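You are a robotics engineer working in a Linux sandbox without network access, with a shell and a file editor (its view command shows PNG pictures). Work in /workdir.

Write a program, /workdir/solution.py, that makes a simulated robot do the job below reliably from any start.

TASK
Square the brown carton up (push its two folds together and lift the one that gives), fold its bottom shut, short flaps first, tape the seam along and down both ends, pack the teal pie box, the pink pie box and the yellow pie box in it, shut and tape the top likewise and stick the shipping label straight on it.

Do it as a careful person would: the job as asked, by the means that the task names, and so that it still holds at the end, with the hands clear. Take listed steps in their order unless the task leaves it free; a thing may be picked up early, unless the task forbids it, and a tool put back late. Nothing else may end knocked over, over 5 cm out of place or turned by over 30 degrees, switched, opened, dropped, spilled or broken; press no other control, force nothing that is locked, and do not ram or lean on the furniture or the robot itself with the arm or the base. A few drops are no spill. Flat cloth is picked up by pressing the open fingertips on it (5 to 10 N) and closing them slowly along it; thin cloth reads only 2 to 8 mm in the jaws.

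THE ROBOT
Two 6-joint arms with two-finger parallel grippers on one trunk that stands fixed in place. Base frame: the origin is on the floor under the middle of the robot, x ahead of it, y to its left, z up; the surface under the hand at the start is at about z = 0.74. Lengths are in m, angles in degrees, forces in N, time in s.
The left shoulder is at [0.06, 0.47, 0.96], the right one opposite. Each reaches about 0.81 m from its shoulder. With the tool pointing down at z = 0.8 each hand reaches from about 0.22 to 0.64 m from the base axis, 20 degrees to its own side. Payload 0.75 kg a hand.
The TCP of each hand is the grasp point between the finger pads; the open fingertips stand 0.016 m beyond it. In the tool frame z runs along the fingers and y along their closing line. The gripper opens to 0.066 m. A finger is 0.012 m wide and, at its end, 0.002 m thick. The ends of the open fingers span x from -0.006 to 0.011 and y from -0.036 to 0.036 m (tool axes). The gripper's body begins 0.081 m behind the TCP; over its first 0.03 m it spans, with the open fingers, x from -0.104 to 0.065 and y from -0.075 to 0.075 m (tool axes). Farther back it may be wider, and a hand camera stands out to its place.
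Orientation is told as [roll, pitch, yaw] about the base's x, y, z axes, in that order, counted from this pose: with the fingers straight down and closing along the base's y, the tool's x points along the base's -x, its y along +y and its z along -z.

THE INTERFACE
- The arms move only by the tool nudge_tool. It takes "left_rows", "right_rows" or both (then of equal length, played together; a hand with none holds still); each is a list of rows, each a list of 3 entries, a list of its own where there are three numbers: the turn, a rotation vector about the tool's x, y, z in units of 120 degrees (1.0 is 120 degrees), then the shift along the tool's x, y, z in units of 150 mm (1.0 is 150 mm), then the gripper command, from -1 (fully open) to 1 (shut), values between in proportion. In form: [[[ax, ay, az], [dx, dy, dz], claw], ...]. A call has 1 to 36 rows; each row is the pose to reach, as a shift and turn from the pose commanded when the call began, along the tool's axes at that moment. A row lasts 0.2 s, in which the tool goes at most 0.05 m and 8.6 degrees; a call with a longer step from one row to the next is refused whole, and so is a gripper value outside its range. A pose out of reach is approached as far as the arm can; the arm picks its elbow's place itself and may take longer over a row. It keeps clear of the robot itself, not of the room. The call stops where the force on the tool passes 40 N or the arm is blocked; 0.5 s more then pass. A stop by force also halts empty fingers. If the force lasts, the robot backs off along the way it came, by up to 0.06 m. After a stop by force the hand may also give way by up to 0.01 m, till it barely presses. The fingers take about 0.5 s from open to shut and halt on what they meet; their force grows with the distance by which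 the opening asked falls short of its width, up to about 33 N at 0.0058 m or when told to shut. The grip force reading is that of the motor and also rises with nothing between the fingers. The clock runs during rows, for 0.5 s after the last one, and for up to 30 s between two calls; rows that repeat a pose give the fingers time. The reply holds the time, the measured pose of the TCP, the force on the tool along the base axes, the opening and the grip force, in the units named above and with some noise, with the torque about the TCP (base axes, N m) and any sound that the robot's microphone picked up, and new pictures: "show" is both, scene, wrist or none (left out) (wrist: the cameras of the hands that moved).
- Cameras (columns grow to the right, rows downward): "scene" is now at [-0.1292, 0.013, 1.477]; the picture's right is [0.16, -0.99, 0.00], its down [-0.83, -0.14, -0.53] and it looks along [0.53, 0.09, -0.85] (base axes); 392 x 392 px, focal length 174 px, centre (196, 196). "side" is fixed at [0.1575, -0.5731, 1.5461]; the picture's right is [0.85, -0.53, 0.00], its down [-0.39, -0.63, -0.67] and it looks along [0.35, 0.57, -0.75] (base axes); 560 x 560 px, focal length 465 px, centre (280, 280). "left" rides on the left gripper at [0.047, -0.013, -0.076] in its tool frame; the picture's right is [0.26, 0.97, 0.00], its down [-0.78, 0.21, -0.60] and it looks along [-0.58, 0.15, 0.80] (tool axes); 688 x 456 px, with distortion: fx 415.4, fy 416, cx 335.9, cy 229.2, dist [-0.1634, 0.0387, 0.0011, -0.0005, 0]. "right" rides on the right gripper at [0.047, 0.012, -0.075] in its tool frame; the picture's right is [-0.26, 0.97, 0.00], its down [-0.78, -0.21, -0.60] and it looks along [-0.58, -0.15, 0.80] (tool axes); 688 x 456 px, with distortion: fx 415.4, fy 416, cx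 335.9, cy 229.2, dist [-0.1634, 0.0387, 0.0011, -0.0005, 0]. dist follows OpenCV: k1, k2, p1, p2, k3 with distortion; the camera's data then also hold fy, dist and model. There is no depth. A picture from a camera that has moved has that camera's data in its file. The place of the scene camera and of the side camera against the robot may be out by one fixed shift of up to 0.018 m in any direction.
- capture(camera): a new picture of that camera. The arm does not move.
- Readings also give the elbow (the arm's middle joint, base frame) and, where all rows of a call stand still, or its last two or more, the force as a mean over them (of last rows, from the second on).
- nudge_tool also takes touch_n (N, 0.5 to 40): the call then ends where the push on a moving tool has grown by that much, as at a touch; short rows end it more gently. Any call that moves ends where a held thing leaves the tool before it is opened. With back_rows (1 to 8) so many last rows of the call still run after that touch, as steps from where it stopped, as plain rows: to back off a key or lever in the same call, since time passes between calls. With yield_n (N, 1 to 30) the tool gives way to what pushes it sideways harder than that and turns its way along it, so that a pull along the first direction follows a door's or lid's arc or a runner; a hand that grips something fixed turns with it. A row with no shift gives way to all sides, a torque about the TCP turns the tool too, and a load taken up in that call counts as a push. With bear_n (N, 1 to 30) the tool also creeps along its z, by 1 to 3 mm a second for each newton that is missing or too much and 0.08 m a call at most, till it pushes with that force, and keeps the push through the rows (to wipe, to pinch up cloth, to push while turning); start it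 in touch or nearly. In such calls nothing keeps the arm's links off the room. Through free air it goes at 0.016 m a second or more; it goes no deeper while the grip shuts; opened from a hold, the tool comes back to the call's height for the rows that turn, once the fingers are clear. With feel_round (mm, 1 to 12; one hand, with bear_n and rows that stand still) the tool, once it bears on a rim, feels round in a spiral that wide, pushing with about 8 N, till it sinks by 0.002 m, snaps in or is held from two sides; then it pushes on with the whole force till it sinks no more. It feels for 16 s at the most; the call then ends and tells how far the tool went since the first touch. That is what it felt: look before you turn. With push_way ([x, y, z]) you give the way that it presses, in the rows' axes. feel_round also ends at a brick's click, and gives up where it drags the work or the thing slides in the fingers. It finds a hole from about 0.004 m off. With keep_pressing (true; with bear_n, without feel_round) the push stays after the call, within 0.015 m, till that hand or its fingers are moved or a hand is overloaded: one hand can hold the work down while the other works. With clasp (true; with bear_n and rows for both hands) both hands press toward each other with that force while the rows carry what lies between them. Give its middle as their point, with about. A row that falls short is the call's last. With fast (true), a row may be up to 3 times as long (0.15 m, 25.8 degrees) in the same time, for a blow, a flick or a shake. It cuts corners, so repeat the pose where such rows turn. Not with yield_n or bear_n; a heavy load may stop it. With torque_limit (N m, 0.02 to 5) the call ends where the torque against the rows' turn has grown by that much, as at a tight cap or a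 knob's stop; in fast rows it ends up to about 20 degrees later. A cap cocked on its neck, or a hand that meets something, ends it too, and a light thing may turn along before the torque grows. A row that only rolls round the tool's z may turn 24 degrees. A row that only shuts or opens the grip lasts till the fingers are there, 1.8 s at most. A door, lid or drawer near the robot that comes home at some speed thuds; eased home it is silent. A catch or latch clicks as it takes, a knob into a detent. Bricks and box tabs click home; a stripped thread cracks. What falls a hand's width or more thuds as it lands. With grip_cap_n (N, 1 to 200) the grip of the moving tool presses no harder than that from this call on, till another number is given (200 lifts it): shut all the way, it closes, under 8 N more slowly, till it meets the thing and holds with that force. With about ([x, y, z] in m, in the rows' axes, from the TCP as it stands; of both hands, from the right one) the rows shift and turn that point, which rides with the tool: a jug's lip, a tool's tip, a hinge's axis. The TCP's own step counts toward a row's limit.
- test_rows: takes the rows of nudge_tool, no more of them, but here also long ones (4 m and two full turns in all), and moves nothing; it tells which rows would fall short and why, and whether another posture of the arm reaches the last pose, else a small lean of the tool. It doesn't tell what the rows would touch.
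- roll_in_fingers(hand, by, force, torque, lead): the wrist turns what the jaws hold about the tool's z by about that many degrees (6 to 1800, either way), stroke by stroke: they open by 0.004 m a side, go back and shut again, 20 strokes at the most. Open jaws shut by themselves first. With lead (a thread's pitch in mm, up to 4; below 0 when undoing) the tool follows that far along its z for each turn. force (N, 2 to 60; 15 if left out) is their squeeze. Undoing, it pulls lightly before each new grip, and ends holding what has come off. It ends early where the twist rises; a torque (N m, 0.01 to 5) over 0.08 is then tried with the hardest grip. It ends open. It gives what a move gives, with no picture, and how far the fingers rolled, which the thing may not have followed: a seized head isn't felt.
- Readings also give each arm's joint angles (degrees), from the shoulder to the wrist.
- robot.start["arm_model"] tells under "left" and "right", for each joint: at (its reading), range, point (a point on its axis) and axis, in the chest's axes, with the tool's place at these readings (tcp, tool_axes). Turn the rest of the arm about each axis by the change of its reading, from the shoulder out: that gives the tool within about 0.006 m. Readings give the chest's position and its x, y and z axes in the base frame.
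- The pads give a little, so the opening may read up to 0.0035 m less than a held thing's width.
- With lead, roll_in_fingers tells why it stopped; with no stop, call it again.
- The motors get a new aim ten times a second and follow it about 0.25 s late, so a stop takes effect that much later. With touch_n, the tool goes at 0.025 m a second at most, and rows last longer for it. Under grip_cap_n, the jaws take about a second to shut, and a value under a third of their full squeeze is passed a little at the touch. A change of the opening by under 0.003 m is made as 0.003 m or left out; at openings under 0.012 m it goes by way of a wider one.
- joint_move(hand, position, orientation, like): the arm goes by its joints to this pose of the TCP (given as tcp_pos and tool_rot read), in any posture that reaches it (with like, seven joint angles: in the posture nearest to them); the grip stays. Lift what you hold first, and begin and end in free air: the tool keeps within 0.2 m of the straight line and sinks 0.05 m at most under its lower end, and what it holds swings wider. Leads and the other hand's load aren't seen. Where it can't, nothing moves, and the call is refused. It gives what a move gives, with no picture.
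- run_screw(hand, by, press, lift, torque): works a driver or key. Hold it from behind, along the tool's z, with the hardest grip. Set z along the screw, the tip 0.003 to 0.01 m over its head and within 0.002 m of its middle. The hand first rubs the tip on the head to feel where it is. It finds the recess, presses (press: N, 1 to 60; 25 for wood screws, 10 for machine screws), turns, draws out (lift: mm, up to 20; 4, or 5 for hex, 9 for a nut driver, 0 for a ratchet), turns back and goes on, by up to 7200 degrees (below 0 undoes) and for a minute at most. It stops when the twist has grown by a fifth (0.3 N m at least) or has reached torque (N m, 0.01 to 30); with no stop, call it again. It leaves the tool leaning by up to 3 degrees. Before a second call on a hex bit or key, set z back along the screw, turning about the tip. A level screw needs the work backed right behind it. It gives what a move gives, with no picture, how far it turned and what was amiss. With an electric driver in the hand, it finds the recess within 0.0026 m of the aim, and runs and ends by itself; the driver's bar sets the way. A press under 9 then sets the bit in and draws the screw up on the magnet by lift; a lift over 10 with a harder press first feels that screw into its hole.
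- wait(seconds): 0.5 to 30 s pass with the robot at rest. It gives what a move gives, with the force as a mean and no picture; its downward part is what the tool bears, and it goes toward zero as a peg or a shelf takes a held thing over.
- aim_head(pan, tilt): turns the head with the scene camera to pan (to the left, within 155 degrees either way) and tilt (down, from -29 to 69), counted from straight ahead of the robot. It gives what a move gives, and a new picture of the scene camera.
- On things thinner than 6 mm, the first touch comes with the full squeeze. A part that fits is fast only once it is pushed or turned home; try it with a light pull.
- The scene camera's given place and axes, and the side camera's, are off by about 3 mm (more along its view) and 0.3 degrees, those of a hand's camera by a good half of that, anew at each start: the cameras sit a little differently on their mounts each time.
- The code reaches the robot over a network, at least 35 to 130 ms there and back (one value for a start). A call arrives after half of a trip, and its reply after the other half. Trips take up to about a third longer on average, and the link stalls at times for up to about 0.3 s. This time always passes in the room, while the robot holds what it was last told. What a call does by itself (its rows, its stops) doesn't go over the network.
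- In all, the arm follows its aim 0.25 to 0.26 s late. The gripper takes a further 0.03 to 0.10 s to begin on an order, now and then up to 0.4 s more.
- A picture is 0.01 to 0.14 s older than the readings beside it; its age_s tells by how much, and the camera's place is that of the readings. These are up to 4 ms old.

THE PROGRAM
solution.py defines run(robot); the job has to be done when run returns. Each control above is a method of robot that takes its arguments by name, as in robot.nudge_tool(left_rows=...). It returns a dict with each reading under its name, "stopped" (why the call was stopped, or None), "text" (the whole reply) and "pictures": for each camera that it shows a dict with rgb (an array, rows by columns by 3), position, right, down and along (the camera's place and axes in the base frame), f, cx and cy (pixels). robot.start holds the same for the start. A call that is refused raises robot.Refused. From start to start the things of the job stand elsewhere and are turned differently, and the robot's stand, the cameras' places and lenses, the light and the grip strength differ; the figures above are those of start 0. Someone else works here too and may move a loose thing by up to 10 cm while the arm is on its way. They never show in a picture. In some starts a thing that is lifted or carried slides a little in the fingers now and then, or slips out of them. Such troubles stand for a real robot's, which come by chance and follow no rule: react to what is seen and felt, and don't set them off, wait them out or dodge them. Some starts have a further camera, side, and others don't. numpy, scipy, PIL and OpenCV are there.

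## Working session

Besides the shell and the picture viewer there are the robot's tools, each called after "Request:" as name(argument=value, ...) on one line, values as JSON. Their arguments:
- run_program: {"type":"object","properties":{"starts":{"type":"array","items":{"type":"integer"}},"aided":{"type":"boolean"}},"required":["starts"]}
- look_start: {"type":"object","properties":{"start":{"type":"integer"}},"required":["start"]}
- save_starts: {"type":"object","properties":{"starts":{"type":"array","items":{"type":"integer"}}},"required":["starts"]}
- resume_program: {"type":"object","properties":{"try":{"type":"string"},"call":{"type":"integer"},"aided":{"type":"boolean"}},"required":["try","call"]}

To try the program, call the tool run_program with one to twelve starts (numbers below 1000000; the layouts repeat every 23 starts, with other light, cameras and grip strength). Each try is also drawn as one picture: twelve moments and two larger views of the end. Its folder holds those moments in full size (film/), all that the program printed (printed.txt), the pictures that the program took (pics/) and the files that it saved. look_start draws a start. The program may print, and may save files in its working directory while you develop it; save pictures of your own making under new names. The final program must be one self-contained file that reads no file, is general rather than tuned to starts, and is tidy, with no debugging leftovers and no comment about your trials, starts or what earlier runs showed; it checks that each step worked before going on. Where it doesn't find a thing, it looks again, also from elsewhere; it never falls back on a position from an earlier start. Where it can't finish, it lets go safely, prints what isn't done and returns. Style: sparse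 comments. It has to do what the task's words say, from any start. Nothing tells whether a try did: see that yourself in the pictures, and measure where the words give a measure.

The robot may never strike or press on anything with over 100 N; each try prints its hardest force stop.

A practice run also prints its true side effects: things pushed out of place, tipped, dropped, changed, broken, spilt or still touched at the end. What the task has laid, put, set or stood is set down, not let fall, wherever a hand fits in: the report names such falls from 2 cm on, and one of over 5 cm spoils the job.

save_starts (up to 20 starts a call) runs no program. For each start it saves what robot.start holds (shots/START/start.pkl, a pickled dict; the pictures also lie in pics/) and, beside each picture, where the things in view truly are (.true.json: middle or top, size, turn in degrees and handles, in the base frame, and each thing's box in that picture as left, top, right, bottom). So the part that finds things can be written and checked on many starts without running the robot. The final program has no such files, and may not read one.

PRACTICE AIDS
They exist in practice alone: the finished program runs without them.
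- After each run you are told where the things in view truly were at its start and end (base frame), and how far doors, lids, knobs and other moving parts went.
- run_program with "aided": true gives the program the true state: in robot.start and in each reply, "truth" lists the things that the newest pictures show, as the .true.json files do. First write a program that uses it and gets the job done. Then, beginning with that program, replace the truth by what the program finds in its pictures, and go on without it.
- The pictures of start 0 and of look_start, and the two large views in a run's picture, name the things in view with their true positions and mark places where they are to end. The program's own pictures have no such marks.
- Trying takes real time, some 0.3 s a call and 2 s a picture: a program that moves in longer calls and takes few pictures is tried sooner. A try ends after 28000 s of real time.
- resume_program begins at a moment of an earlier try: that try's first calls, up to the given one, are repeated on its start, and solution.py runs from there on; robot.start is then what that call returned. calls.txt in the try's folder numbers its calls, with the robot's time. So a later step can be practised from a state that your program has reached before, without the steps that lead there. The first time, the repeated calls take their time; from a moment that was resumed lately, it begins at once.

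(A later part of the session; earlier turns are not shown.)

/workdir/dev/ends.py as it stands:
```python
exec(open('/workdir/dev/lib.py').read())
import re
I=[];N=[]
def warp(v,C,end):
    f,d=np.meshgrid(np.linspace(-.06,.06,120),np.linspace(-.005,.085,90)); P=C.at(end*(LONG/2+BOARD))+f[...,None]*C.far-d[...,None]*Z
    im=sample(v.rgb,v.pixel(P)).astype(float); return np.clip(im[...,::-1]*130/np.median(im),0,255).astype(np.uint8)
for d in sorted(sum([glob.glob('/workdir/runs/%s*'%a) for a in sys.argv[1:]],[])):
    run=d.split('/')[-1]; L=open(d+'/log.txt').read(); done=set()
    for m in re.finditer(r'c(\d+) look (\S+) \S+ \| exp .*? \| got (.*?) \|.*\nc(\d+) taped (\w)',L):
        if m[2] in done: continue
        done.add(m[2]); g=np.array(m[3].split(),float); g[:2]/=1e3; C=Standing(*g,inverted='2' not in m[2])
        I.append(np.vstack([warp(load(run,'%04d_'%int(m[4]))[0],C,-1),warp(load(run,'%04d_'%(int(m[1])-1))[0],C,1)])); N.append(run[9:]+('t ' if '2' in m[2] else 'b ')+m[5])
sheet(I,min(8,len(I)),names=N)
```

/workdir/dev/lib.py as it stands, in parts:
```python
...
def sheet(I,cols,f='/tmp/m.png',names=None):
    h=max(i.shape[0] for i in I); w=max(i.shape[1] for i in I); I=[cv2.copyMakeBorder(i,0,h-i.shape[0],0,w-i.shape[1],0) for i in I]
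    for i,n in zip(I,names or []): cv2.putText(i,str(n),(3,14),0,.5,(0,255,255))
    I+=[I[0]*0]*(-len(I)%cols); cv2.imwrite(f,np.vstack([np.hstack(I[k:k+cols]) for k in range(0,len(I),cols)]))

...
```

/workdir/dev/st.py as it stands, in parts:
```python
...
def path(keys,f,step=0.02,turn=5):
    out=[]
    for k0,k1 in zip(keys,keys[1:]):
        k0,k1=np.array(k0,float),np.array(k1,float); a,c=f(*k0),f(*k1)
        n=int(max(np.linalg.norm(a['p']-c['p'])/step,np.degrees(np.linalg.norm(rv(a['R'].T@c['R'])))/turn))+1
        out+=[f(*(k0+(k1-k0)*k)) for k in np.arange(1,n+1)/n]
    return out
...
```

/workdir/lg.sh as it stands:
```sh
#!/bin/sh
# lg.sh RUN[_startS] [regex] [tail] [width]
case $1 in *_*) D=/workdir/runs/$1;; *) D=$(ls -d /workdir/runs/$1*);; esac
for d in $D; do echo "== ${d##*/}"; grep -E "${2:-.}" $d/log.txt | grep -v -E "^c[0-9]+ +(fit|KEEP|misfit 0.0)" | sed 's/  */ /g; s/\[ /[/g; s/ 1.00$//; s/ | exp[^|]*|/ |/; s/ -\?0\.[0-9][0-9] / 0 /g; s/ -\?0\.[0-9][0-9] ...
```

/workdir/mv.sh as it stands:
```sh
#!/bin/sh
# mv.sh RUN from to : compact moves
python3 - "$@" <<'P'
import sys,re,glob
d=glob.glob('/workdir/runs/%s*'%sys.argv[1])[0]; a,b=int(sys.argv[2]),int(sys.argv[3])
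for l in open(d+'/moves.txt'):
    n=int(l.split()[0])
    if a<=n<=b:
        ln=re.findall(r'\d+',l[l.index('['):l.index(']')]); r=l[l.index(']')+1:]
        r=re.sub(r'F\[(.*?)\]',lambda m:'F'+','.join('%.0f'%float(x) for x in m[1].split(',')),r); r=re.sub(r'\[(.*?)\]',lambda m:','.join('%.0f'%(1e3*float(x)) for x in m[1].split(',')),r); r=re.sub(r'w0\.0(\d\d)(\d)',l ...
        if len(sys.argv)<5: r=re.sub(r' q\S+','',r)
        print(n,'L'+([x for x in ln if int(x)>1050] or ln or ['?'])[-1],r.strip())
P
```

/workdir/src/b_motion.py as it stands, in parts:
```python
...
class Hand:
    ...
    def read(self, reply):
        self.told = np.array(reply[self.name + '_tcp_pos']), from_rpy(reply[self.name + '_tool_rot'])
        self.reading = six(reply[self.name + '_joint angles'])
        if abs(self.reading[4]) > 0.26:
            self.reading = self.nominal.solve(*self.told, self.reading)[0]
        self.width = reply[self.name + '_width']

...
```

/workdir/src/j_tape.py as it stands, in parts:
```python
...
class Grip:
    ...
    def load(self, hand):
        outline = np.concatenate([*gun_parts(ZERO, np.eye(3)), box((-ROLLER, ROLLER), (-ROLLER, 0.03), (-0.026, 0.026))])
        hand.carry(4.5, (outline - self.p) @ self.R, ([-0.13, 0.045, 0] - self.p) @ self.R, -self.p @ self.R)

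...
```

Request:
run_program(starts=[11,12,13,14,16,18,21,22], aided=true)

```text
start 11: the program ran to its end; ended at 1234 s after 712 calls; force stops 0; side effects: none; picture: runs/085_start11/film.png
truly, at the start (base frame, m): brown carton middle [0.403, -0.126, 0.742], turned -64.0 degrees; pie box middle [0.389, 0.121, 0.762], turned -18.0 degrees; brown carton inside top [0.363, -0.146, 0.818], turned -64.0 degrees; pie box middle [0.414, 0.197, 0.762], turned -18.0 degrees; pie box middle [0.44, 0.273, 0.762], turned -18.0 degrees; shipping label middle [0.611, 0.119, 0.815], turned -92.0 degrees; brown carton left bottom flap middle [0.313, -0.136, 0.748], turned to 0.0 degrees (shut 90.0, open 0.0); brown carton left wall middle [0.39, -0.099, 0.748], turned to 2.0 degrees (shut 90.0, open 0.0); brown carton front bottom flap middle [0.323, -0.165, 0.742], turned to 0.0 degrees (shut 90.0, open 0.0); order tray middle [0.414, 0.197, 0.745], turned -108.0 degrees; brown carton left top flap middle [0.466, -0.062, 0.748], turned to 0.0 degrees (shut 90.0, open 0.0); brown carton front top flap middle [0.483, -0.087, 0.742], turned to 0.0 degrees (shut 90.0, open 0.0); brown carton back bottom flap middle [0.388, -0.3, 0.751], turned to 0.0 degrees (shut 90.0, open 0.0); brown carton back wall middle [0.468, -0.261, 0.751], turned to 178.0 degrees (shut 90.0, open 0.0); brown carton right bottom flap middle [0.405, -0.325, 0.744], turned to -0.0 degrees (shut 90.0, open 0.0); label feeder middle [0.637, 0.118, 0.777], turned -92.0 degrees
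truly, at the end (base frame, m): brown carton middle [0.357, -0.178, 0.792], turned 150.0 degrees; pie box middle [0.453, -0.147, 0.765], turned -119.0 degrees; brown carton inside top [0.395, -0.111, 0.748], turned 150.0 degrees; pie box middle [0.389, -0.109, 0.762], turned -120.0 degrees; shipping label middle [0.409, -0.079, 0.845], turned -120.0 degrees; red tape gun middle [0.463, -0.563, 0.773], turned 0.0 degrees; tool tray middle [0.468, -0.562, 0.745], turned -88.0 degrees; brown carton front top flap middle [0.376, -0.145, 0.843], turned to 90.2 degrees (shut 90.0, open 0.0); brown carton left top flap middle [0.451, -0.145, 0.839], turned to 90.0 degrees (shut 90.0, open 0.0); brown carton left wall middle [0.485, -0.163, 0.792], turned to 87.4 degrees (shut 90.0, open 0.0); order tray middle [0.414, 0.197, 0.745], turned -108.0 degrees; brown carton back top flap middle [0.409, -0.075, 0.843], turned to 90.3 degrees (shut 90.0, open 0.0); brown carton right top flap middle [0.333, -0.074, 0.839], turned to 90.0 degrees (shut 90.0, open 0.0)
truly, parts that move: brown carton left bottom flap turns from 90 (shut) to 0 (open) degrees: 0 at the start, 0 to 122.5 on the way, 89.7 at the end; brown carton left wall turns from 90 (shut) to 0 (open) degrees: 2 at the start, 2 to 122.6 on the way, 87.4 at the end; brown carton front bottom flap turns from 90 (shut) to 0 (open) degrees: 0 at the start, -0.6 to 90.3 on the way, 90 at the end; brown carton left top flap turns from 90 (shut) to 0 (open) degrees: 0 at the start, 0 to 126.7 on the way, 90 at the end; brown carton front top flap turns from 90 (shut) to 0 (open) degrees: 0 at the start, -50 to 90.3 on the way, 90.2 at the end; brown carton back bottom flap turns from 90 (shut) to 0 (open) degrees: 0 at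 the start, -1.6 to 90.3 on the way, 90 at the end; brown carton back wall turns from 90 (shut) to 0 (open) degrees: 178 at the start, 57.4 to 178 on the way, 92.6 at the end; brown carton right bottom flap turns from 90 (shut) to 0 (open) degrees: -0 at the start, -0 to 108.4 on the way, 89.7 at the end
Trouble: the pink pie box has been moved.
The carton is packed, taped and labelled.

start 12: the program ran to its end; ended at 1193 s after 708 calls; force stops 0; side effects: none; picture: runs/085_start12/film.png
truly, at the start (base frame, m): brown carton middle [0.476, -0.132, 0.742], turned -100.0 degrees; pie box middle [0.539, 0.156, 0.762], turned 93.0 degrees; brown carton inside top [0.432, -0.125, 0.818], turned -100.0 degrees; pie box middle [0.459, 0.151, 0.762], turned 93.0 degrees; pie box middle [0.38, 0.147, 0.762], turned 93.0 degrees; shipping label middle [0.651, 0.117, 0.815], turned -73.0 degrees; brown carton left bottom flap middle [0.398, -0.088, 0.748], turned to 0.0 degrees (shut 90.0, open 0.0); brown carton front bottom flap middle [0.389, -0.117, 0.742], turned to 0.0 degrees (shut 90.0, open 0.0); brown carton back bottom flap middle [0.363, -0.265, 0.751], turned to 0.0 degrees (shut 90.0, open 0.0); brown carton left wall middle [0.481, -0.103, 0.748], turned to 2.0 degrees (shut 90.0, open 0.0); brown carton back wall middle [0.45, -0.28, 0.751], turned to 178.0 degrees (shut 90.0, open 0.0); order tray middle [0.459, 0.151, 0.745], turned 3.0 degrees; brown carton left top flap middle [0.565, -0.117, 0.748], turned to 0.0 degrees (shut 90.0, open 0.0); brown carton front top flap middle [0.564, -0.147, 0.742], turned to 0.0 degrees (shut 90.0, open 0.0); brown carton back top flap middle [0.538, -0.295, 0.751], turned to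 0.0 degrees (shut 90.0, open 0.0)
truly, at the end (base frame, m): brown carton middle [0.36, -0.183, 0.792], turned 151.0 degrees; pie box middle [0.459, -0.153, 0.765], turned 59.0 degrees; brown carton inside top [0.398, -0.116, 0.748], turned 151.0 degrees; pie box middle [0.331, -0.076, 0.765], turned -118.0 degrees; pie box middle [0.394, -0.118, 0.761], turned -117.0 degrees; shipping label middle [0.409, -0.081, 0.845], turned -120.0 degrees; red tape gun middle [0.52, -0.549, 0.775], turned -20.0 degrees; tool tray middle [0.519, -0.531, 0.745], turned -105.0 degrees; brown carton front top flap middle [0.379, -0.15, 0.843], turned to 90.2 degrees (shut 90.0, open 0.0); brown carton left top flap middle [0.454, -0.15, 0.839], turned to 90.0 degrees (shut 90.0, open 0.0); brown carton left wall middle [0.488, -0.167, 0.792], turned to 87.4 degrees (shut 90.0, open 0.0); brown carton back top flap middle [0.411, -0.079, 0.843], turned to 90.3 degrees (shut 90.0, open 0.0); brown carton right top flap middle [0.336, -0.079, 0.839], turned to 90.0 degrees (shut 90.0, open 0.0)
truly, parts that move: brown carton left bottom flap turns from 90 (shut) to 0 (open) degrees: 0 at the start, 0 to 126.5 on the way, 89.7 at the end; brown carton front bottom flap turns from 90 (shut) to 0 (open) degrees: 0 at the start, -1.3 to 90.3 on the way, 90 at the end; brown carton back bottom flap turns from 90 (shut) to 0 (open) degrees: 0 at the start, -1.6 to 90.3 on the way, 90 at the end; brown carton left wall turns from 90 (shut) to 0 (open) degrees: 2 at the start, 2 to 122.3 on the way, 87.4 at the end; brown carton back wall turns from 90 (shut) to 0 (open) degrees: 178 at the start, 57.7 to 178 on the way, 92.6 at the end; brown carton left top flap turns from 90 (shut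) to 0 (open) degrees: 0 at the start, 0 to 127 on the way, 90 at the end; brown carton front top flap turns from 90 (shut) to 0 (open) degrees: 0 at the start, -50.6 to 90.3 on the way, 90.2 at the end; brown carton back top flap turns from 90 (shut) to 0 (open) degrees: 0 at the start, -4.9 to 90.3 on the way, 90.3 at the end
The carton is packed, taped and labelled.

start 13: the program ran to its end; ended at 1239 s after 691 calls; force stops 0; side effects: none; picture: runs/085_start13/film.png
truly, at the start (base frame, m): brown carton middle [0.451, -0.072, 0.742], turned -96.0 degrees; pie box middle [0.461, 0.123, 0.762], turned -3.0 degrees; brown carton inside top [0.406, -0.067, 0.818], turned -96.0 degrees; pie box middle [0.465, 0.203, 0.762], turned -3.0 degrees; pie box middle [0.469, 0.283, 0.762], turned -3.0 degrees; shipping label middle [0.66, 0.127, 0.815], turned -89.0 degrees; brown carton left bottom flap middle [0.369, -0.033, 0.748], turned to 0.0 degrees (shut 90.0, open 0.0); brown carton front bottom flap middle [0.362, -0.062, 0.742], turned to 0.0 degrees (shut 90.0, open 0.0); brown carton back bottom flap middle [0.346, -0.211, 0.751], turned to 0.0 degrees (shut 90.0, open 0.0); order tray middle [0.465, 0.203, 0.745], turned -93.0 degrees; brown carton left wall middle [0.454, -0.042, 0.748], turned to 2.0 degrees (shut 90.0, open 0.0); brown carton back wall middle [0.434, -0.221, 0.751], turned to 178.0 degrees (shut 90.0, open 0.0); brown carton left top flap middle [0.538, -0.051, 0.748], turned to 0.0 degrees (shut 90.0, open 0.0); brown carton front top flap middle [0.539, -0.081, 0.742], turned to 0.0 degrees (shut 90.0, open 0.0); brown carton back top flap middle [0.523, -0.23, 0.751], turned to 0.0 degrees (shut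 90.0, open 0.0)
truly, at the end (base frame, m): brown carton middle [0.349, -0.18, 0.792], turned 151.0 degrees; pie box middle [0.45, -0.149, 0.765], turned -120.0 degrees; brown carton inside top [0.387, -0.113, 0.748], turned 151.0 degrees; pie box middle [0.318, -0.078, 0.765], turned -115.0 degrees; pie box middle [0.384, -0.111, 0.761], turned -120.0 degrees; shipping label middle [0.404, -0.082, 0.845], turned -119.0 degrees; red tape gun middle [0.542, -0.462, 0.773], turned 10.0 degrees; brown carton front top flap middle [0.368, -0.147, 0.843], turned to 90.2 degrees (shut 90.0, open 0.0); tool tray middle [0.545, -0.462, 0.745], turned -79.0 degrees; brown carton left top flap middle [0.443, -0.146, 0.839], turned to 90.0 degrees (shut 90.0, open 0.0); brown carton left wall middle [0.477, -0.164, 0.792], turned to 87.4 degrees (shut 90.0, open 0.0); order tray middle [0.465, 0.203, 0.745], turned -93.0 degrees; brown carton right top flap middle [0.325, -0.077, 0.839], turned to 90.0 degrees (shut 90.0, open 0.0); brown carton back top flap middle [0.4, -0.076, 0.843], turned to 90.3 degrees (shut 90.0, open 0.0)
truly, parts that move: brown carton left bottom flap turns from 90 (shut) to 0 (open) degrees: 0 at the start, 0 to 125.6 on the way, 89.7 at the end; brown carton front bottom flap turns from 90 (shut) to 0 (open) degrees: 0 at the start, -0.5 to 90.3 on the way, 90 at the end; brown carton back bottom flap turns from 90 (shut) to 0 (open) degrees: 0 at the start, -1.6 to 90.3 on the way, 90 at the end; brown carton left wall turns from 90 (shut) to 0 (open) degrees: 2 at the start, 2 to 124.2 on the way, 87.4 at the end; brown carton back wall turns from 90 (shut) to 0 (open) degrees: 178 at the start, 55.8 to 178 on the way, 92.6 at the end;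 brown carton left top flap turns from 90 (shut) to 0 (open) degrees: 0 at the start, 0 to 127.1 on the way, 90 at the end; brown carton front top flap turns from 90 (shut) to 0 (open) degrees: 0 at the start, -50.2 to 90.3 on the way, 90.2 at the end; brown carton back top flap turns from 90 (shut) to 0 (open) degrees: 0 at the start, -2.1 to 90.3 on the way, 90.3 at the end
The carton is packed, taped and labelled.

start 14: the program ran to its end; ended at 1225 s after 728 calls; force stops 0; side effects: none; picture: runs/085_start14/film.png
truly, at the start (base frame, m): brown carton middle [0.42, -0.09, 0.742], turned -118.0 degrees; pie box middle [0.486, 0.222, 0.762], turned 103.0 degrees; brown carton inside top [0.381, -0.069, 0.818], turned -118.0 degrees; pie box middle [0.408, 0.204, 0.762], turned 103.0 degrees; pie box middle [0.33, 0.186, 0.762], turned 103.0 degrees; shipping label middle [0.625, 0.117, 0.815], turned -68.0 degrees; brown carton left bottom flap middle [0.359, -0.024, 0.748], turned to 0.0 degrees (shut 90.0, open 0.0); brown carton front bottom flap middle [0.342, -0.049, 0.742], turned to 0.0 degrees (shut 90.0, open 0.0); brown carton left wall middle [0.434, -0.063, 0.748], turned to 2.0 degrees (shut 90.0, open 0.0); brown carton back bottom flap middle [0.272, -0.182, 0.751], turned to 0.0 degrees (shut 90.0, open 0.0); brown carton back wall middle [0.351, -0.223, 0.751], turned to 178.0 degrees (shut 90.0, open 0.0); order tray middle [0.408, 0.204, 0.745], turned 13.0 degrees; brown carton right bottom flap middle [0.262, -0.21, 0.744], turned to -0.0 degrees (shut 90.0, open 0.0); brown carton left top flap middle [0.51, -0.103, 0.748], turned to 0.0 degrees (shut 90.0, open 0.0); brown carton front top flap middle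 [0.499, -0.131, 0.742], turned to 0.0 degrees (shut 90.0, open 0.0); brown carton right wall middle [0.337, -0.25, 0.744], turned to 2.0 degrees (shut 90.0, open 0.0)
truly, at the end (base frame, m): brown carton middle [0.359, -0.178, 0.792], turned 150.0 degrees; pie box middle [0.46, -0.147, 0.765], turned 58.0 degrees; brown carton inside top [0.397, -0.112, 0.748], turned 150.0 degrees; pie box middle [0.33, -0.073, 0.765], turned 64.0 degrees; pie box middle [0.393, -0.113, 0.762], turned 60.0 degrees; shipping label middle [0.412, -0.079, 0.845], turned -123.0 degrees; red tape gun middle [0.485, -0.51, 0.773], turned 14.0 degrees; tool tray middle [0.472, -0.511, 0.745], turned -75.0 degrees; brown carton front top flap middle [0.378, -0.145, 0.843], turned to 90.2 degrees (shut 90.0, open 0.0); brown carton left top flap middle [0.453, -0.145, 0.839], turned to 90.0 degrees (shut 90.0, open 0.0); order tray middle [0.408, 0.204, 0.745], turned 13.0 degrees; brown carton left wall middle [0.487, -0.163, 0.792], turned to 87.4 degrees (shut 90.0, open 0.0); brown carton back top flap middle [0.411, -0.075, 0.843], turned to 90.3 degrees (shut 90.0, open 0.0); brown carton right top flap middle [0.336, -0.074, 0.839], turned to 90.0 degrees (shut 90.0, open 0.0)
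truly, parts that move: brown carton left bottom flap turns from 90 (shut) to 0 (open) degrees: 0 at the start, 0 to 125 on the way, 89.7 at the end; brown carton front bottom flap turns from 90 (shut) to 0 (open) degrees: 0 at the start, -1 to 90.3 on the way, 90 at the end; brown carton left wall turns from 90 (shut) to 0 (open) degrees: 2 at the start, 2 to 123.1 on the way, 87.4 at the end; brown carton back bottom flap turns from 90 (shut) to 0 (open) degrees: 0 at the start, -1.6 to 90.3 on the way, 90 at the end; brown carton back wall turns from 90 (shut) to 0 (open) degrees: 178 at the start, 56.9 to 178 on the way, 92.6 at the end; brown carton right bottom flap turns from 90 (shut) to 0 (open) degrees: -0 at the start, -0 to 107 on the way, 89.7 at the end; brown carton left top flap turns from 90 (shut) to 0 (open) degrees: 0 at the start, 0 to 125.7 on the way, 90 at the end; brown carton front top flap turns from 90 (shut) to 0 (open) degrees: 0 at the start, -49.8 to 90.3 on the way, 90.2 at the end
The carton is packed, taped and labelled.

start 16: the program ran to its end; ended at 844 s after 479 calls; force stops 1, the hardest at 40 N; side effects: none; picture: runs/085_start16/film.png
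truly, at the start (base frame, m): brown carton middle [0.477, -0.13, 0.742], turned -89.0 degrees; pie box middle [0.314, 0.187, 0.762], turned -101.0 degrees; brown carton inside top [0.433, -0.13, 0.818], turned -89.0 degrees; pie box middle [0.392, 0.172, 0.762], turned -101.0 degrees; pie box middle [0.471, 0.158, 0.762], turned -101.0 degrees; shipping label middle [0.607, 0.113, 0.815], turned -108.0 degrees; order tray middle [0.392, 0.172, 0.745], turned 169.0 degrees; brown carton left bottom flap middle [0.392, -0.101, 0.748], turned to 0.0 degrees (shut 90.0, open 0.0); brown carton front bottom flap middle [0.389, -0.131, 0.742], turned to 0.0 degrees (shut 90.0, open 0.0); label feeder middle [0.632, 0.105, 0.777], turned -108.0 degrees; brown carton back bottom flap middle [0.39, -0.281, 0.751], turned to 0.0 degrees (shut 90.0, open 0.0); brown carton left wall middle [0.477, -0.1, 0.748], turned to 2.0 degrees (shut 90.0, open 0.0); brown carton back wall middle [0.479, -0.28, 0.751], turned to 178.0 degrees (shut 90.0, open 0.0); brown carton left top flap middle [0.562, -0.099, 0.748], turned to 0.0 degrees (shut 90.0, open 0.0); brown carton front top flap middle [0.566, -0.129, 0.742], turned to 0.0 degrees (shut 90.0, open 0.0)
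truly, at the end (base frame, m): brown carton middle [0.356, -0.12, 0.792], turned 177.0 degrees; pie box middle [0.314, 0.187, 0.762], turned -101.0 degrees; brown carton inside top [0.36, -0.044, 0.748], turned 177.0 degrees; pie box middle [0.392, 0.172, 0.762], turned -101.0 degrees; pie box middle [0.471, 0.158, 0.762], turned -101.0 degrees; shipping label middle [0.607, 0.114, 0.815], turned -108.0 degrees; brown carton front top flap middle [0.354, -0.148, 0.87], turned to -45.8 degrees (shut 90.0, open 0.0); brown carton back top flap middle [0.358, 0.033, 0.881], turned to 0.2 degrees (shut 90.0, open 0.0); brown carton right top flap middle [0.25, -0.038, 0.877], turned to 0.0 degrees (shut 90.0, open 0.0); brown carton left top flap middle [0.464, -0.049, 0.877], turned to -1.4 degrees (shut 90.0, open 0.0); brown carton back wall middle [0.358, 0.033, 0.792], turned to 92.3 degrees (shut 90.0, open 0.0); brown carton right wall middle [0.25, -0.038, 0.792], turned to 87.7 degrees (shut 90.0, open 0.0); brown carton left wall middle [0.463, -0.049, 0.792], turned to 87.7 degrees (shut 90.0, open 0.0); order tray middle [0.392, 0.172, 0.745], turned 169.0 degrees; brown carton front bottom flap middle [0.358, -0.082, 0.742], turned to 90.1 degrees (shut 90.0, open 0.0); brown carton back bottom flap middle [0.356, -0.005, 0.742], turned to 90.1 degrees (shut 90.0, open 0.0)
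truly, parts that move: brown carton left bottom flap turns from 90 (shut) to 0 (open) degrees: 0 at the start, 0 to 122.9 on the way, 89.8 at the end; brown carton front bottom flap turns from 90 (shut) to 0 (open) degrees: 0 at the start, -1.4 to 90.3 on the way, 90.1 at the end; brown carton back bottom flap turns from 90 (shut) to 0 (open) degrees: 0 at the start, -1.6 to 90.3 on the way, 90.1 at the end; brown carton left wall turns from 90 (shut) to 0 (open) degrees: 2 at the start, 2 to 124.2 on the way, 87.7 at the end; brown carton back wall turns from 90 (shut) to 0 (open) degrees: 178 at the start, 55.8 to 178 on the way, 92.3 at the end; brown carton left top flap turns from 90 (shut) to 0 (open) degrees: 0 at the start, -8.1 to 14.2 on the way, -1.4 at the end; brown carton front top flap turns from 90 (shut) to 0 (open) degrees: 0 at the start, -50.4 to 6.9 on the way, -45.8 at the end; brown carton back top flap turns from 90 (shut) to 0 (open) degrees: 0 at the start, -6.5 to 4 on the way, 0.2 at the end
Trouble: a move was stopped: stopped in row 11 (left hand): the force on the tool passed its limit at 40 N (the readings are from after the stop); the commanded pose is now the measured one.
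Trouble: the flaps did not shut.
Trouble: a short flap leans into the carton.

start 18: the program ran to its end; ended at 1229 s after 723 calls; force stops 0; side effects: none; picture: runs/085_start18/film.png
truly, at the start (base frame, m): brown carton middle [0.473, -0.077, 0.742], turned -68.0 degrees; pie box middle [0.437, 0.122, 0.762], turned 14.0 degrees; brown carton inside top [0.431, -0.094, 0.818], turned -68.0 degrees; pie box middle [0.418, 0.199, 0.762], turned 14.0 degrees; pie box middle [0.399, 0.277, 0.762], turned 14.0 degrees; shipping label middle [0.661, 0.119, 0.815], turned -85.0 degrees; order tray middle [0.418, 0.199, 0.745], turned -76.0 degrees; brown carton left bottom flap middle [0.383, -0.081, 0.748], turned to 0.0 degrees (shut 90.0, open 0.0); brown carton front bottom flap middle [0.39, -0.111, 0.742], turned to 0.0 degrees (shut 90.0, open 0.0); brown carton left wall middle [0.461, -0.049, 0.748], turned to 2.0 degrees (shut 90.0, open 0.0); brown carton back bottom flap middle [0.447, -0.249, 0.751], turned to 0.0 degrees (shut 90.0, open 0.0); brown carton left top flap middle [0.54, -0.017, 0.748], turned to 0.0 degrees (shut 90.0, open 0.0); brown carton right bottom flap middle [0.462, -0.276, 0.744], turned to -0.0 degrees (shut 90.0, open 0.0); brown carton back wall middle [0.529, -0.216, 0.751], turned to 178.0 degrees (shut 90.0, open 0.0); brown carton front top flap middle [0.555, -0.043, 0.742], turned to 0.0 degrees (shut 90.0, open 0.0); label feeder middle [0.687, 0.121, 0.777], turned -85.0 degrees
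truly, at the end (base frame, m): brown carton middle [0.353, -0.175, 0.792], turned 150.0 degrees; pie box middle [0.453, -0.144, 0.765], turned 61.0 degrees; brown carton inside top [0.391, -0.109, 0.748], turned 150.0 degrees; pie box middle [0.327, -0.067, 0.765], turned 64.0 degrees; pie box middle [0.39, -0.106, 0.762], turned 61.0 degrees; shipping label middle [0.406, -0.076, 0.845], turned -119.0 degrees; red tape gun middle [0.524, -0.57, 0.773], turned -28.0 degrees; tool tray middle [0.514, -0.554, 0.745], turned -115.0 degrees; brown carton front top flap middle [0.372, -0.142, 0.843], turned to 90.2 degrees (shut 90.0, open 0.0); brown carton left top flap middle [0.448, -0.142, 0.839], turned to 90.0 degrees (shut 90.0, open 0.0); brown carton left wall middle [0.482, -0.16, 0.792], turned to 87.9 degrees (shut 90.0, open 0.0); order tray middle [0.418, 0.199, 0.745], turned -76.0 degrees; brown carton back top flap middle [0.406, -0.072, 0.843], turned to 90.3 degrees (shut 90.0, open 0.0); brown carton right top flap middle [0.33, -0.072, 0.839], turned to 90.0 degrees (shut 90.0, open 0.0)
truly, parts that move: brown carton left bottom flap turns from 90 (shut) to 0 (open) degrees: 0 at the start, 0 to 126.4 on the way, 89.7 at the end; brown carton front bottom flap turns from 90 (shut) to 0 (open) degrees: 0 at the start, -2.3 to 90.3 on the way, 90 at the end; brown carton left wall turns from 90 (shut) to 0 (open) degrees: 2 at the start, 2 to 124.9 on the way, 87.9 at the end; brown carton back bottom flap turns from 90 (shut) to 0 (open) degrees: 0 at the start, -1.6 to 90.3 on the way, 90 at the end; brown carton left top flap turns from 90 (shut) to 0 (open) degrees: 0 at the start, -0.1 to 126.8 on the way, 90 at the end; brown carton right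 bottom flap turns from 90 (shut) to 0 (open) degrees: -0 at the start, -0.8 to 108.5 on the way, 89.7 at the end; brown carton back wall turns from 90 (shut) to 0 (open) degrees: 178 at the start, 55.1 to 178 on the way, 92.1 at the end; brown carton front top flap turns from 90 (shut) to 0 (open) degrees: 0 at the start, -50.1 to 90.3 on the way, 90.2 at the end
The carton is packed, taped and labelled.

start 21: the program ran to its end; ended at 1234 s after 727 calls; force stops 0; side effects: none; picture: runs/085_start21/film.png
truly, at the start (base frame, m): brown carton middle [0.465, -0.065, 0.742], turned -90.0 degrees; pie box middle [0.43, 0.125, 0.762], turned 0.0 degrees; brown carton inside top [0.42, -0.065, 0.818], turned -90.0 degrees; pie box middle [0.43, 0.205, 0.762], turned 0.0 degrees; pie box middle [0.43, 0.285, 0.762], turned 0.0 degrees; shipping label middle [0.62, 0.16, 0.815], turned -90.0 degrees; brown carton left bottom flap middle [0.38, -0.035, 0.748], turned to 0.0 degrees (shut 90.0, open 0.0); brown carton front bottom flap middle [0.376, -0.065, 0.742], turned to 0.0 degrees (shut 90.0, open 0.0); brown carton left wall middle [0.465, -0.035, 0.748], turned to 2.0 degrees (shut 90.0, open 0.0); brown carton back bottom flap middle [0.376, -0.215, 0.751], turned to 0.0 degrees (shut 90.0, open 0.0); brown carton back wall middle [0.465, -0.215, 0.751], turned to 178.0 degrees (shut 90.0, open 0.0); brown carton left top flap middle [0.55, -0.035, 0.748], turned to 0.0 degrees (shut 90.0, open 0.0); brown carton front top flap middle [0.554, -0.065, 0.742], turned to 0.0 degrees (shut 90.0, open 0.0); order tray middle [0.43, 0.205, 0.745], turned -90.0 degrees; brown carton back top flap middle [0.554, -0.215, 0.751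], turned to 0.0 degrees (shut 90.0, open 0.0); label feeder middle [0.646, 0.16, 0.777], turned -90.0 degrees
truly, at the end (base frame, m): brown carton middle [0.355, -0.182, 0.792], turned 150.0 degrees; pie box middle [0.452, -0.157, 0.765], turned 63.0 degrees; brown carton inside top [0.393, -0.115, 0.748], turned 150.0 degrees; pie box middle [0.325, -0.079, 0.765], turned 65.0 degrees; pie box middle [0.39, -0.112, 0.762], turned 60.0 degrees; shipping label middle [0.403, -0.079, 0.845], turned -120.0 degrees; red tape gun middle [0.52, -0.469, 0.773], turned -1.0 degrees; tool tray middle [0.503, -0.47, 0.745], turned -90.0 degrees; brown carton front top flap middle [0.373, -0.149, 0.843], turned to 90.2 degrees (shut 90.0, open 0.0); brown carton left top flap middle [0.449, -0.149, 0.839], turned to 90.0 degrees (shut 90.0, open 0.0); order tray middle [0.43, 0.205, 0.745], turned -90.0 degrees; brown carton left wall middle [0.483, -0.166, 0.792], turned to 87.4 degrees (shut 90.0, open 0.0); brown carton right top flap middle [0.331, -0.078, 0.839], turned to 90.0 degrees (shut 90.0, open 0.0); brown carton back top flap middle [0.406, -0.078, 0.843], turned to 90.3 degrees (shut 90.0, open 0.0)
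truly, parts that move: brown carton left bottom flap turns from 90 (shut) to 0 (open) degrees: 0 at the start, -0.1 to 125.4 on the way, 89.7 at the end; brown carton front bottom flap turns from 90 (shut) to 0 (open) degrees: 0 at the start, 0 to 90.3 on the way, 90 at the end; brown carton left wall turns from 90 (shut) to 0 (open) degrees: 2 at the start, 2 to 123.6 on the way, 87.4 at the end; brown carton back bottom flap turns from 90 (shut) to 0 (open) degrees: 0 at the start, -1.6 to 90.3 on the way, 90 at the end; brown carton back wall turns from 90 (shut) to 0 (open) degrees: 178 at the start, 56.4 to 178 on the way, 92.6 at the end; brown carton left top flap turns from 90 (shut) to 0 (open) degrees: 0 at the start, 0 to 128 on the way, 90 at the end; brown carton front top flap turns from 90 (shut) to 0 (open) degrees: 0 at the start, -50.7 to 90.3 on the way, 90.2 at the end; brown carton back top flap turns from 90 (shut) to 0 (open) degrees: 0 at the start, -2.3 to 90.3 on the way, 90.3 at the end
The carton is packed, taped and labelled.

start 22: the program ran to its end; ended at 1205 s after 720 calls; force stops 0; side effects: order carton back top is still touched; order carton front top is still touched; picture: runs/085_start22/film.png
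truly, at the start (base frame, m): brown carton middle [0.465, -0.065, 0.742], turned -90.0 degrees; pie box middle [0.43, 0.125, 0.762], turned 0.0 degrees; brown carton inside top [0.42, -0.065, 0.818], turned -90.0 degrees; pie box middle [0.43, 0.205, 0.762], turned 0.0 degrees; pie box middle [0.43, 0.285, 0.762], turned 0.0 degrees; shipping label middle [0.62, 0.16, 0.815], turned -90.0 degrees; order tray middle [0.43, 0.205, 0.745], turned -90.0 degrees; brown carton left bottom flap middle [0.38, -0.035, 0.748], turned to 0.0 degrees (shut 90.0, open 0.0); brown carton front bottom flap middle [0.376, -0.065, 0.742], turned to 0.0 degrees (shut 90.0, open 0.0); brown carton back bottom flap middle [0.376, -0.215, 0.751], turned to 0.0 degrees (shut 90.0, open 0.0); brown carton left wall middle [0.465, -0.035, 0.748], turned to 2.0 degrees (shut 90.0, open 0.0); brown carton right bottom flap middle [0.38, -0.245, 0.744], turned to -0.0 degrees (shut 90.0, open 0.0); brown carton back wall middle [0.465, -0.215, 0.751], turned to 178.0 degrees (shut 90.0, open 0.0); brown carton right wall middle [0.465, -0.245, 0.744], turned to 2.0 degrees (shut 90.0, open 0.0); label feeder middle [0.646, 0.16, 0.777], turned -90.0 degrees; brown carton left top flap middle [0.55, -0.035, 0.748], turned to 0.0 degrees (shut 90.0, open 0.0)
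truly, at the end (base frame, m): brown carton middle [0.352, -0.183, 0.792], turned 148.0 degrees; pie box middle [0.448, -0.163, 0.765], turned 56.0 degrees; pie box middle [0.391, -0.116, 0.761], turned 58.0 degrees; shipping label middle [0.62, 0.16, 0.815], turned -90.0 degrees; brown carton right top flap middle [0.332, -0.079, 0.839], turned to 90.0 degrees (shut 90.0, open 0.0); brown carton back top flap middle [0.407, -0.082, 0.843], turned to 90.3 degrees (shut 90.0, open 0.0); brown carton right wall middle [0.299, -0.06, 0.792], turned to 87.4 degrees (shut 90.0, open 0.0); brown carton front top flap middle [0.372, -0.151, 0.843], turned to 90.3 degrees (shut 90.0, open 0.0); brown carton back wall middle [0.428, -0.05, 0.792], turned to 92.6 degrees (shut 90.0, open 0.0); brown carton left top flap middle [0.447, -0.154, 0.839], turned to 90.0 degrees (shut 90.0, open 0.0); brown carton left bottom flap middle [0.447, -0.154, 0.745], turned to 89.7 degrees (shut 90.0, open 0.0); brown carton left wall middle [0.48, -0.173, 0.792], turned to 87.4 degrees (shut 90.0, open 0.0); red tape gun middle [0.406, -0.32, 0.767], turned 23.0 degrees; order tray middle [0.43, 0.205, 0.745], turned -90.0 degrees; label feeder middle [0.646, 0.16, 0.777], turned -90.0 degrees; tool tray middle [0.499, -0.474, 0.745], turned -90.0 degrees
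truly, parts that move: brown carton left bottom flap turns from 90 (shut) to 0 (open) degrees: 0 at the start, 0 to 123 on the way, 89.7 at the end; brown carton front bottom flap turns from 90 (shut) to 0 (open) degrees: 0 at the start, -1.1 to 90.3 on the way, 90 at the end; brown carton back bottom flap turns from 90 (shut) to 0 (open) degrees: 0 at the start, -2 to 90.3 on the way, 90 at the end; brown carton left wall turns from 90 (shut) to 0 (open) degrees: 2 at the start, 2 to 124.4 on the way, 87.4 at the end; brown carton right bottom flap turns from 90 (shut) to 0 (open) degrees: -0 at the start, -0 to 107.6 on the way, 89.7 at the end; brown carton back wall turns from 90 (shut) to 0 (open) degrees: 178 at the start, 55.6 to 178 on the way, 92.6 at the end; brown carton right wall turns from 90 (shut) to 0 (open) degrees: 2 at the start, 2 to 124.4 on the way, 87.4 at the end; brown carton left top flap turns from 90 (shut) to 0 (open) degrees: 0 at the start, 0 to 125.2 on the way, 90 at the end
Trouble: the tape gun was not found.
Trouble: the tape gun was not found.
Trouble: the tape gun was not found.
```

```bash
cd /workdir && ./lg.sh 085 "FIT rs|TROUBLE|Error|taped|STOP" 10 130 | sed 's/ sd .*\] m/ m/'; python3 dev/ends.py 085
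```

```text
== 085_start11
c263 FIT rs [52.8485 -0.1922 -0.0014] m0.52 n 62 0.1s
c314 taped True
c406 TROUBLE open_for_packing the pink pie box has been moved [2185, 2142, 2102]
c589 FIT rs [53.1908 -0.1914 -0.0021] m0.61 n 68 0.1s
c641 taped True
== 085_start12
c267 FIT rs [53.2753 -0.191 -0.0023] m0.48 n 53 0.1s
c314 taped True
c586 FIT rs [52.9401 -0.189 -0.004 ] m0.59 n 62 0.1s
c634 taped True
== 085_start13
c260 FIT rs [53.9975 -0.1911 -0.0016] m0.55 n 66 0.1s
c312 taped True
c566 FIT rs [54.0942 -0.1922 -0.0017] m0.67 n 80 0.1s
c618 taped True
== 085_start14
c272 FIT rs [52.9055 -0.1869 -0.0021] m0.47 n 44 0.1s
c325 taped True
c602 FIT rs [52.6546 -0.184 -0.002 ] m0.52 n 45 0.1s
c653 taped True
== 085_start16
c166 STOP row 11 (left hand): the force on the tool passed its limit at 40 N (the readings are from after the stop)
c166 TROUBLE bottom_shorts a move was stopped: row 11 (left hand): the force on the tool passed its limit at 40 N (the reading [16
c291 TROUBLE shut_tape the flaps did not shut [1958, 1771]
c346 FIT rs [54.0236 -0.1867 -0.003 ] m0.54 n 62 0.1s
c394 taped True
c477 TROUBLE open_for_packing a short flap leans into the carton [2182, 2011]
== 085_start18
c288 FIT rs [52.9385 -0.1878 -0.0041] m0.48 n 51 0.1s
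c335 taped True
c600 FIT rs [52.4957 -0.1823 -0.0053] m0.43 n 40 0.1s
c648 taped True
== 085_start21
c282 FIT rs [54.32 -0.1917 -0.002 ] m0.48 n 60 0.1s
c337 taped True
c602 FIT rs [53.1752 -0.1923 -0.0042] m0.64 n 72 0.1s
c654 taped True
== 085_start22
c585 GUN TROUBLE the tape gun was not found
c585 TROUBLE shut_tape2 the tape gun was not found [1964, 1891, 1891, 1889]
c634 GUN TROUBLE the tape gun was not found
c643 GUN TROUBLE the tape gun was not found
c652 GUN TROUBLE the tape gun was not found
c652 TROUBLE shut_tape2 the tape gun was not found [1964, 1891, 1891, 1889]
c700 GUN TROUBLE the tape gun was not found
c709 GUN TROUBLE the tape gun was not found
c718 GUN TROUBLE the tape gun was not found
c718 TROUBLE shut_tape2 the tape gun was not found [1964, 1891, 1891, 1889]
```

View /tmp/m.png

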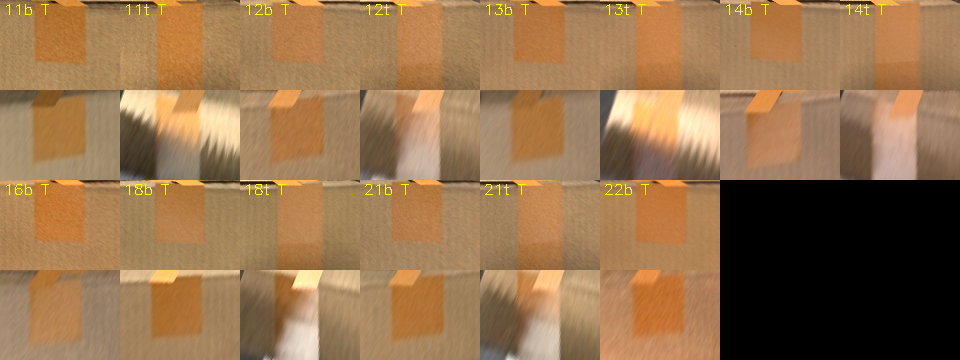

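```bash
cd /workdir
./lg.sh 085_start22 "gun|TEXT.*(thud|crack|knock)|taped" 16 130; python3 - <<'E'
import pickle,glob,os
last=None
for f in sorted(glob.glob('/workdir/runs/085_start22/v/*.pkl')):
    T=pickle.load(open(f,'rb'))['truth'] or {}; t=T.get('red tape gun')
    if t:
        s='%s %.0f'%(t[0]['centre'].round(3),t[0]['yaw'])
        if s!=last: print(os.path.basename(f),s)
        last=s
E
sed -n '/^def find_gun/,/^def /p' src/g_survey.py; sed -n '/^def spot/,/^def /p;/^def locate/,/^def /p;/^def find(/,/^def /p' src/g_survey.py
```

```text
== 085_start22
c694 find tape gun None m0.00 | err None
c696 find tape gun None m0.00 | err None
c698 find tape gun None m0.36 | err None
c700 find tape gun None m0.33 | err None
c700 GUN TROUBLE the tape gun was not found
c703 find tape gun None m0.10 | err None
c705 find tape gun None m0.00 | err None
c707 find tape gun None m0.37 | err None
c709 find tape gun None m0.33 | err None
c709 GUN TROUBLE the tape gun was not found
c712 find tape gun None m0.00 | err None
c714 find tape gun None m0.00 | err None
c716 find tape gun None m0.39 | err None
c718 find tape gun None m0.33 | err None
c718 GUN TROUBLE the tape gun was not found
c718 TROUBLE shut_tape2 the tape gun was not found [1964, 1891, 1891, 1889]
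def find_gun(bot):
    bot.gun = seek(bot, 'right', GUN, [(0.5, -0.52), (0.5, -0.62), (0.55, -0.42), (0.42, -0.45)], short=0.08)
    bot.things['gun'] = gun_blocks(bot.gun)


def find_label(bot):Traceback (most recent call last):
  File "<stdin>", line 6, in <module>
AttributeError: 'list' object has no attribute 'round'. Did you mean: 'count'?
```

```bash
cd /workdir && cat > dev/track.py <<'E'
import pickle,glob,os,sys,numpy as np
last=None
for f in sorted(glob.glob('/workdir/runs/%s/v/*.pkl'%sys.argv[1])):
    T=pickle.load(open(f,'rb'))['truth'] or {}; t=T.get(sys.argv[2])
    if t:
        s=np.r_[np.array(t[0]['centre'])*1e3,t[0]['yaw']]
        if last is None or abs(s-last).max()>3: print(os.path.basename(f)[:-4],s.round())
        last=s
E
python3 dev/track.py 085_start22 'red tape gun'; grep "gun" runs/085_start22/log.txt | head -9 | cut -c1-120; sed -n '/^def seek/,/^def /p' src/g_survey.py; sed -n '/^class Kind/,$p;/^@dataclass/,$p' src/e_things.py | uniq | head -60
```

```text
0006_calibrate_scene [ 499. -470.  773.    0.]
0258_shut_tape_right [ 556. -218. 1091. -134.]
0308_shut_tape_right [ 500. -468.  773.    0.]
0594_shut_tape2_scene [ 406. -318.  767.   23.]
c53 find tape gun 644 -517 0.35 m0.83 | err 1 -0 0.03
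c246 find tape gun 644 -517 0.37 m0.82 | err None
c558 find tape gun 643 -520 -0.08 m0.83 | err None
c570 find tape gun None m0.00 | err None
c572 find tape gun None m0.00 | err None
c574 find tape gun None m0.36 | err None
c576 find tape gun None m0.34 | err None
c576 GUN TROUBLE the tape gun was not found
c579 find tape gun None m0.00 | err None
def seek(bot, name, kind, spots, tilt=-20, reach=0.26, short=0.0):
    """Looks for a thing with a hand's camera, at one spot after the other or somewhat short of it."""
    for x, y in spots:
        bot.face(name, np.array([x - short, y, TABLE + 0.03]), 0.42, tilt=tilt)
        place = find(bot.view(name), kind, (x, y), reach, bot.carton.parts())
        if place is not None:
            return place
    raise Trouble('the %s was not found' % kind.name)


def find_gun(bot):
@dataclass(frozen=True)
class Kind:
    """What a thing looks like: shape(x, y, yaw), its tint, its yaws, how much room is round it and how well it has to match."""
    name: str
    shape: object
    tint: Tint
    yaws: range
    rim: float = 0.006
    match: float = 0.33

FLAT = Kind('flat carton', lambda values: Lying(*values, 2).parts(), BROWN, range(-175, 0, 8))
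GUN = Kind('tape gun', lying_gun, BROWN, range(-60, 61, 10))
LABEL = Kind('label', label_parts, WHITE, range(-50, 51, 10), 0.012, 0.6)
PIES = {name: Kind(name + ' pie box', pie_lid, tint, range(0, 180, 15)) for name, tint in PIE_TINTS.items()}

def find(view, kind, middle, reach, ignore=()):
    """Searches the table within reach of a point, but not the parts to be ignored; returns (x, y, yaw) or None."""
    top = np.concatenate(kind.shape(ZERO))[:, 2].max()
    region = block(np.r_[middle[:2], 0], np.eye(3), (-reach, reach), (-reach, reach), (TABLE, top))
    inside = view.silhouette([region]) > view.silhouette([part for part in ignore if view.depth(part).min() > 0.02])
    votes = np.where(inside, evidence(view, kind.tint), -1).astype(np.float32)
    place = middle
    for limit in (reach, 0.02):
        score, place = search(view, votes, kind.shape, [(*place[:2], yaw) for yaw in kind.yaws], limit, kind.rim)
    found = fit(kind.shape, place, [0.02, 0.02, 8], [view], kind.tint, (0.012, 0.006, 0.003, 0.002))
    shown = view.inside(view.pixel(np.concatenate(kind.shape(found.values)))).mean()
    sure = score > 0.5 and found.match > kind.match and shown > 0.7 and (found.doubt < [0.004, 0.004, 3]).all()
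    return found.values if sure else None

def table_edge(view):
    """Where the table begins, ahead of the robot."""
    points = grid(0.15, 0.42, -0.55, 0.3, 0.004) + Z * TABLE
    pixels = view.pixel(points)
    plain = (abs(sample(view.share(BROWN), pixels)) < 0.05) & (sample(view.light, pixels) > 1.9)
    rows = plain.mean(1)
    steps = [rows[i:i + 4].min() - rows[i - 4:i].min() for i in range(4, len(rows) - 4)]
    return points[4 + int(np.argmax(steps)), 0, 0]
```

```bash
cd /workdir && awk '{n=substr($1,2)+0} n>=553 && n<=571' runs/085_start22/log.txt | cut -c1-150; ./mv.sh 085_start22 558 570 q | cut -c1-120; ls runs/085_start22/pics | awk -F_ '$1>=555 && $1<=580' | tr '\n' ' '; cat > /tmp/g4.py <<'E'
exec(open('/workdir/dev/lib.py').read())
I=[];N=[]
for v in load('085_start22','shut_tape2'):
    n=int(v.file[:4])
    if n in (558,560,570,574,576,594): I.append(cv2.resize(v.rgb[...,::-1],None,fx=.6,fy=.6)); N.append(n)
sheet(I,3,names=N)
E
python3 /tmp/g4.py
```

```text
c556 look shut_tape2 s0.96 | exp 394 -116 149 93 90 90 90 90 | got 394 -112 149 93 88 90 89 89 | true 394 -114 149 93 90 90 90 90 1.00
c558 find tape gun 643 -520 -0.08 m0.83 | err None
c560   FIT r [ 0.6434 -0.5208 -0.3108] sd [0.0011 0.001  0.1883] m0.81 n 44 0.0s
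c566 STOP stopped in row 11 (right hand): the held thing left the tool; the commanded pose is now the measured one
c566 GUN TROUBLE a move was stopped: stopped in row 11 (right hand): the held thing left the tool; the commanded pose
c570 find tape gun None m0.00 | err None
559 L1084 r 410,-508,861 F1,-1,4 w66 q-16,2,135,42,27,136
561 L1835 r 430,-500,819 F-6,0,3 w40 q-13,12,133,54,20,125
562 L1836 r 453,-492,774 F-4,0,5 w40 q-11,23,129,73,16,107
563 L478 r 455,-493,774 F-6,-0,6 w24 q-11,23,129,71,16,108
564 L1844 r 457,-490,929 F2,0,-11 w22 q-11,-0,122,27,37,157
565 L478 r 457,-490,930 F4,-0,-10 w22 q-11,-0,122,27,37,158
566 L1084 r 521,-400,1005 F-2,1,-2 w0 q0,5,100,26,50,89
567 L1890 l 344,-81,858 F-0,8,12 w34 q71,41,78,-51,34,-104
568 L1084 r 370,-477,1087 F0,2,-4 w66 q-2,1,85,2,110,9
557_scene.json 557_scene.png 558_left.json 558_left.png 559_right.json 559_right.png 561_scene.json 561_scene.png 580_scene.json 580_scene.png 
```

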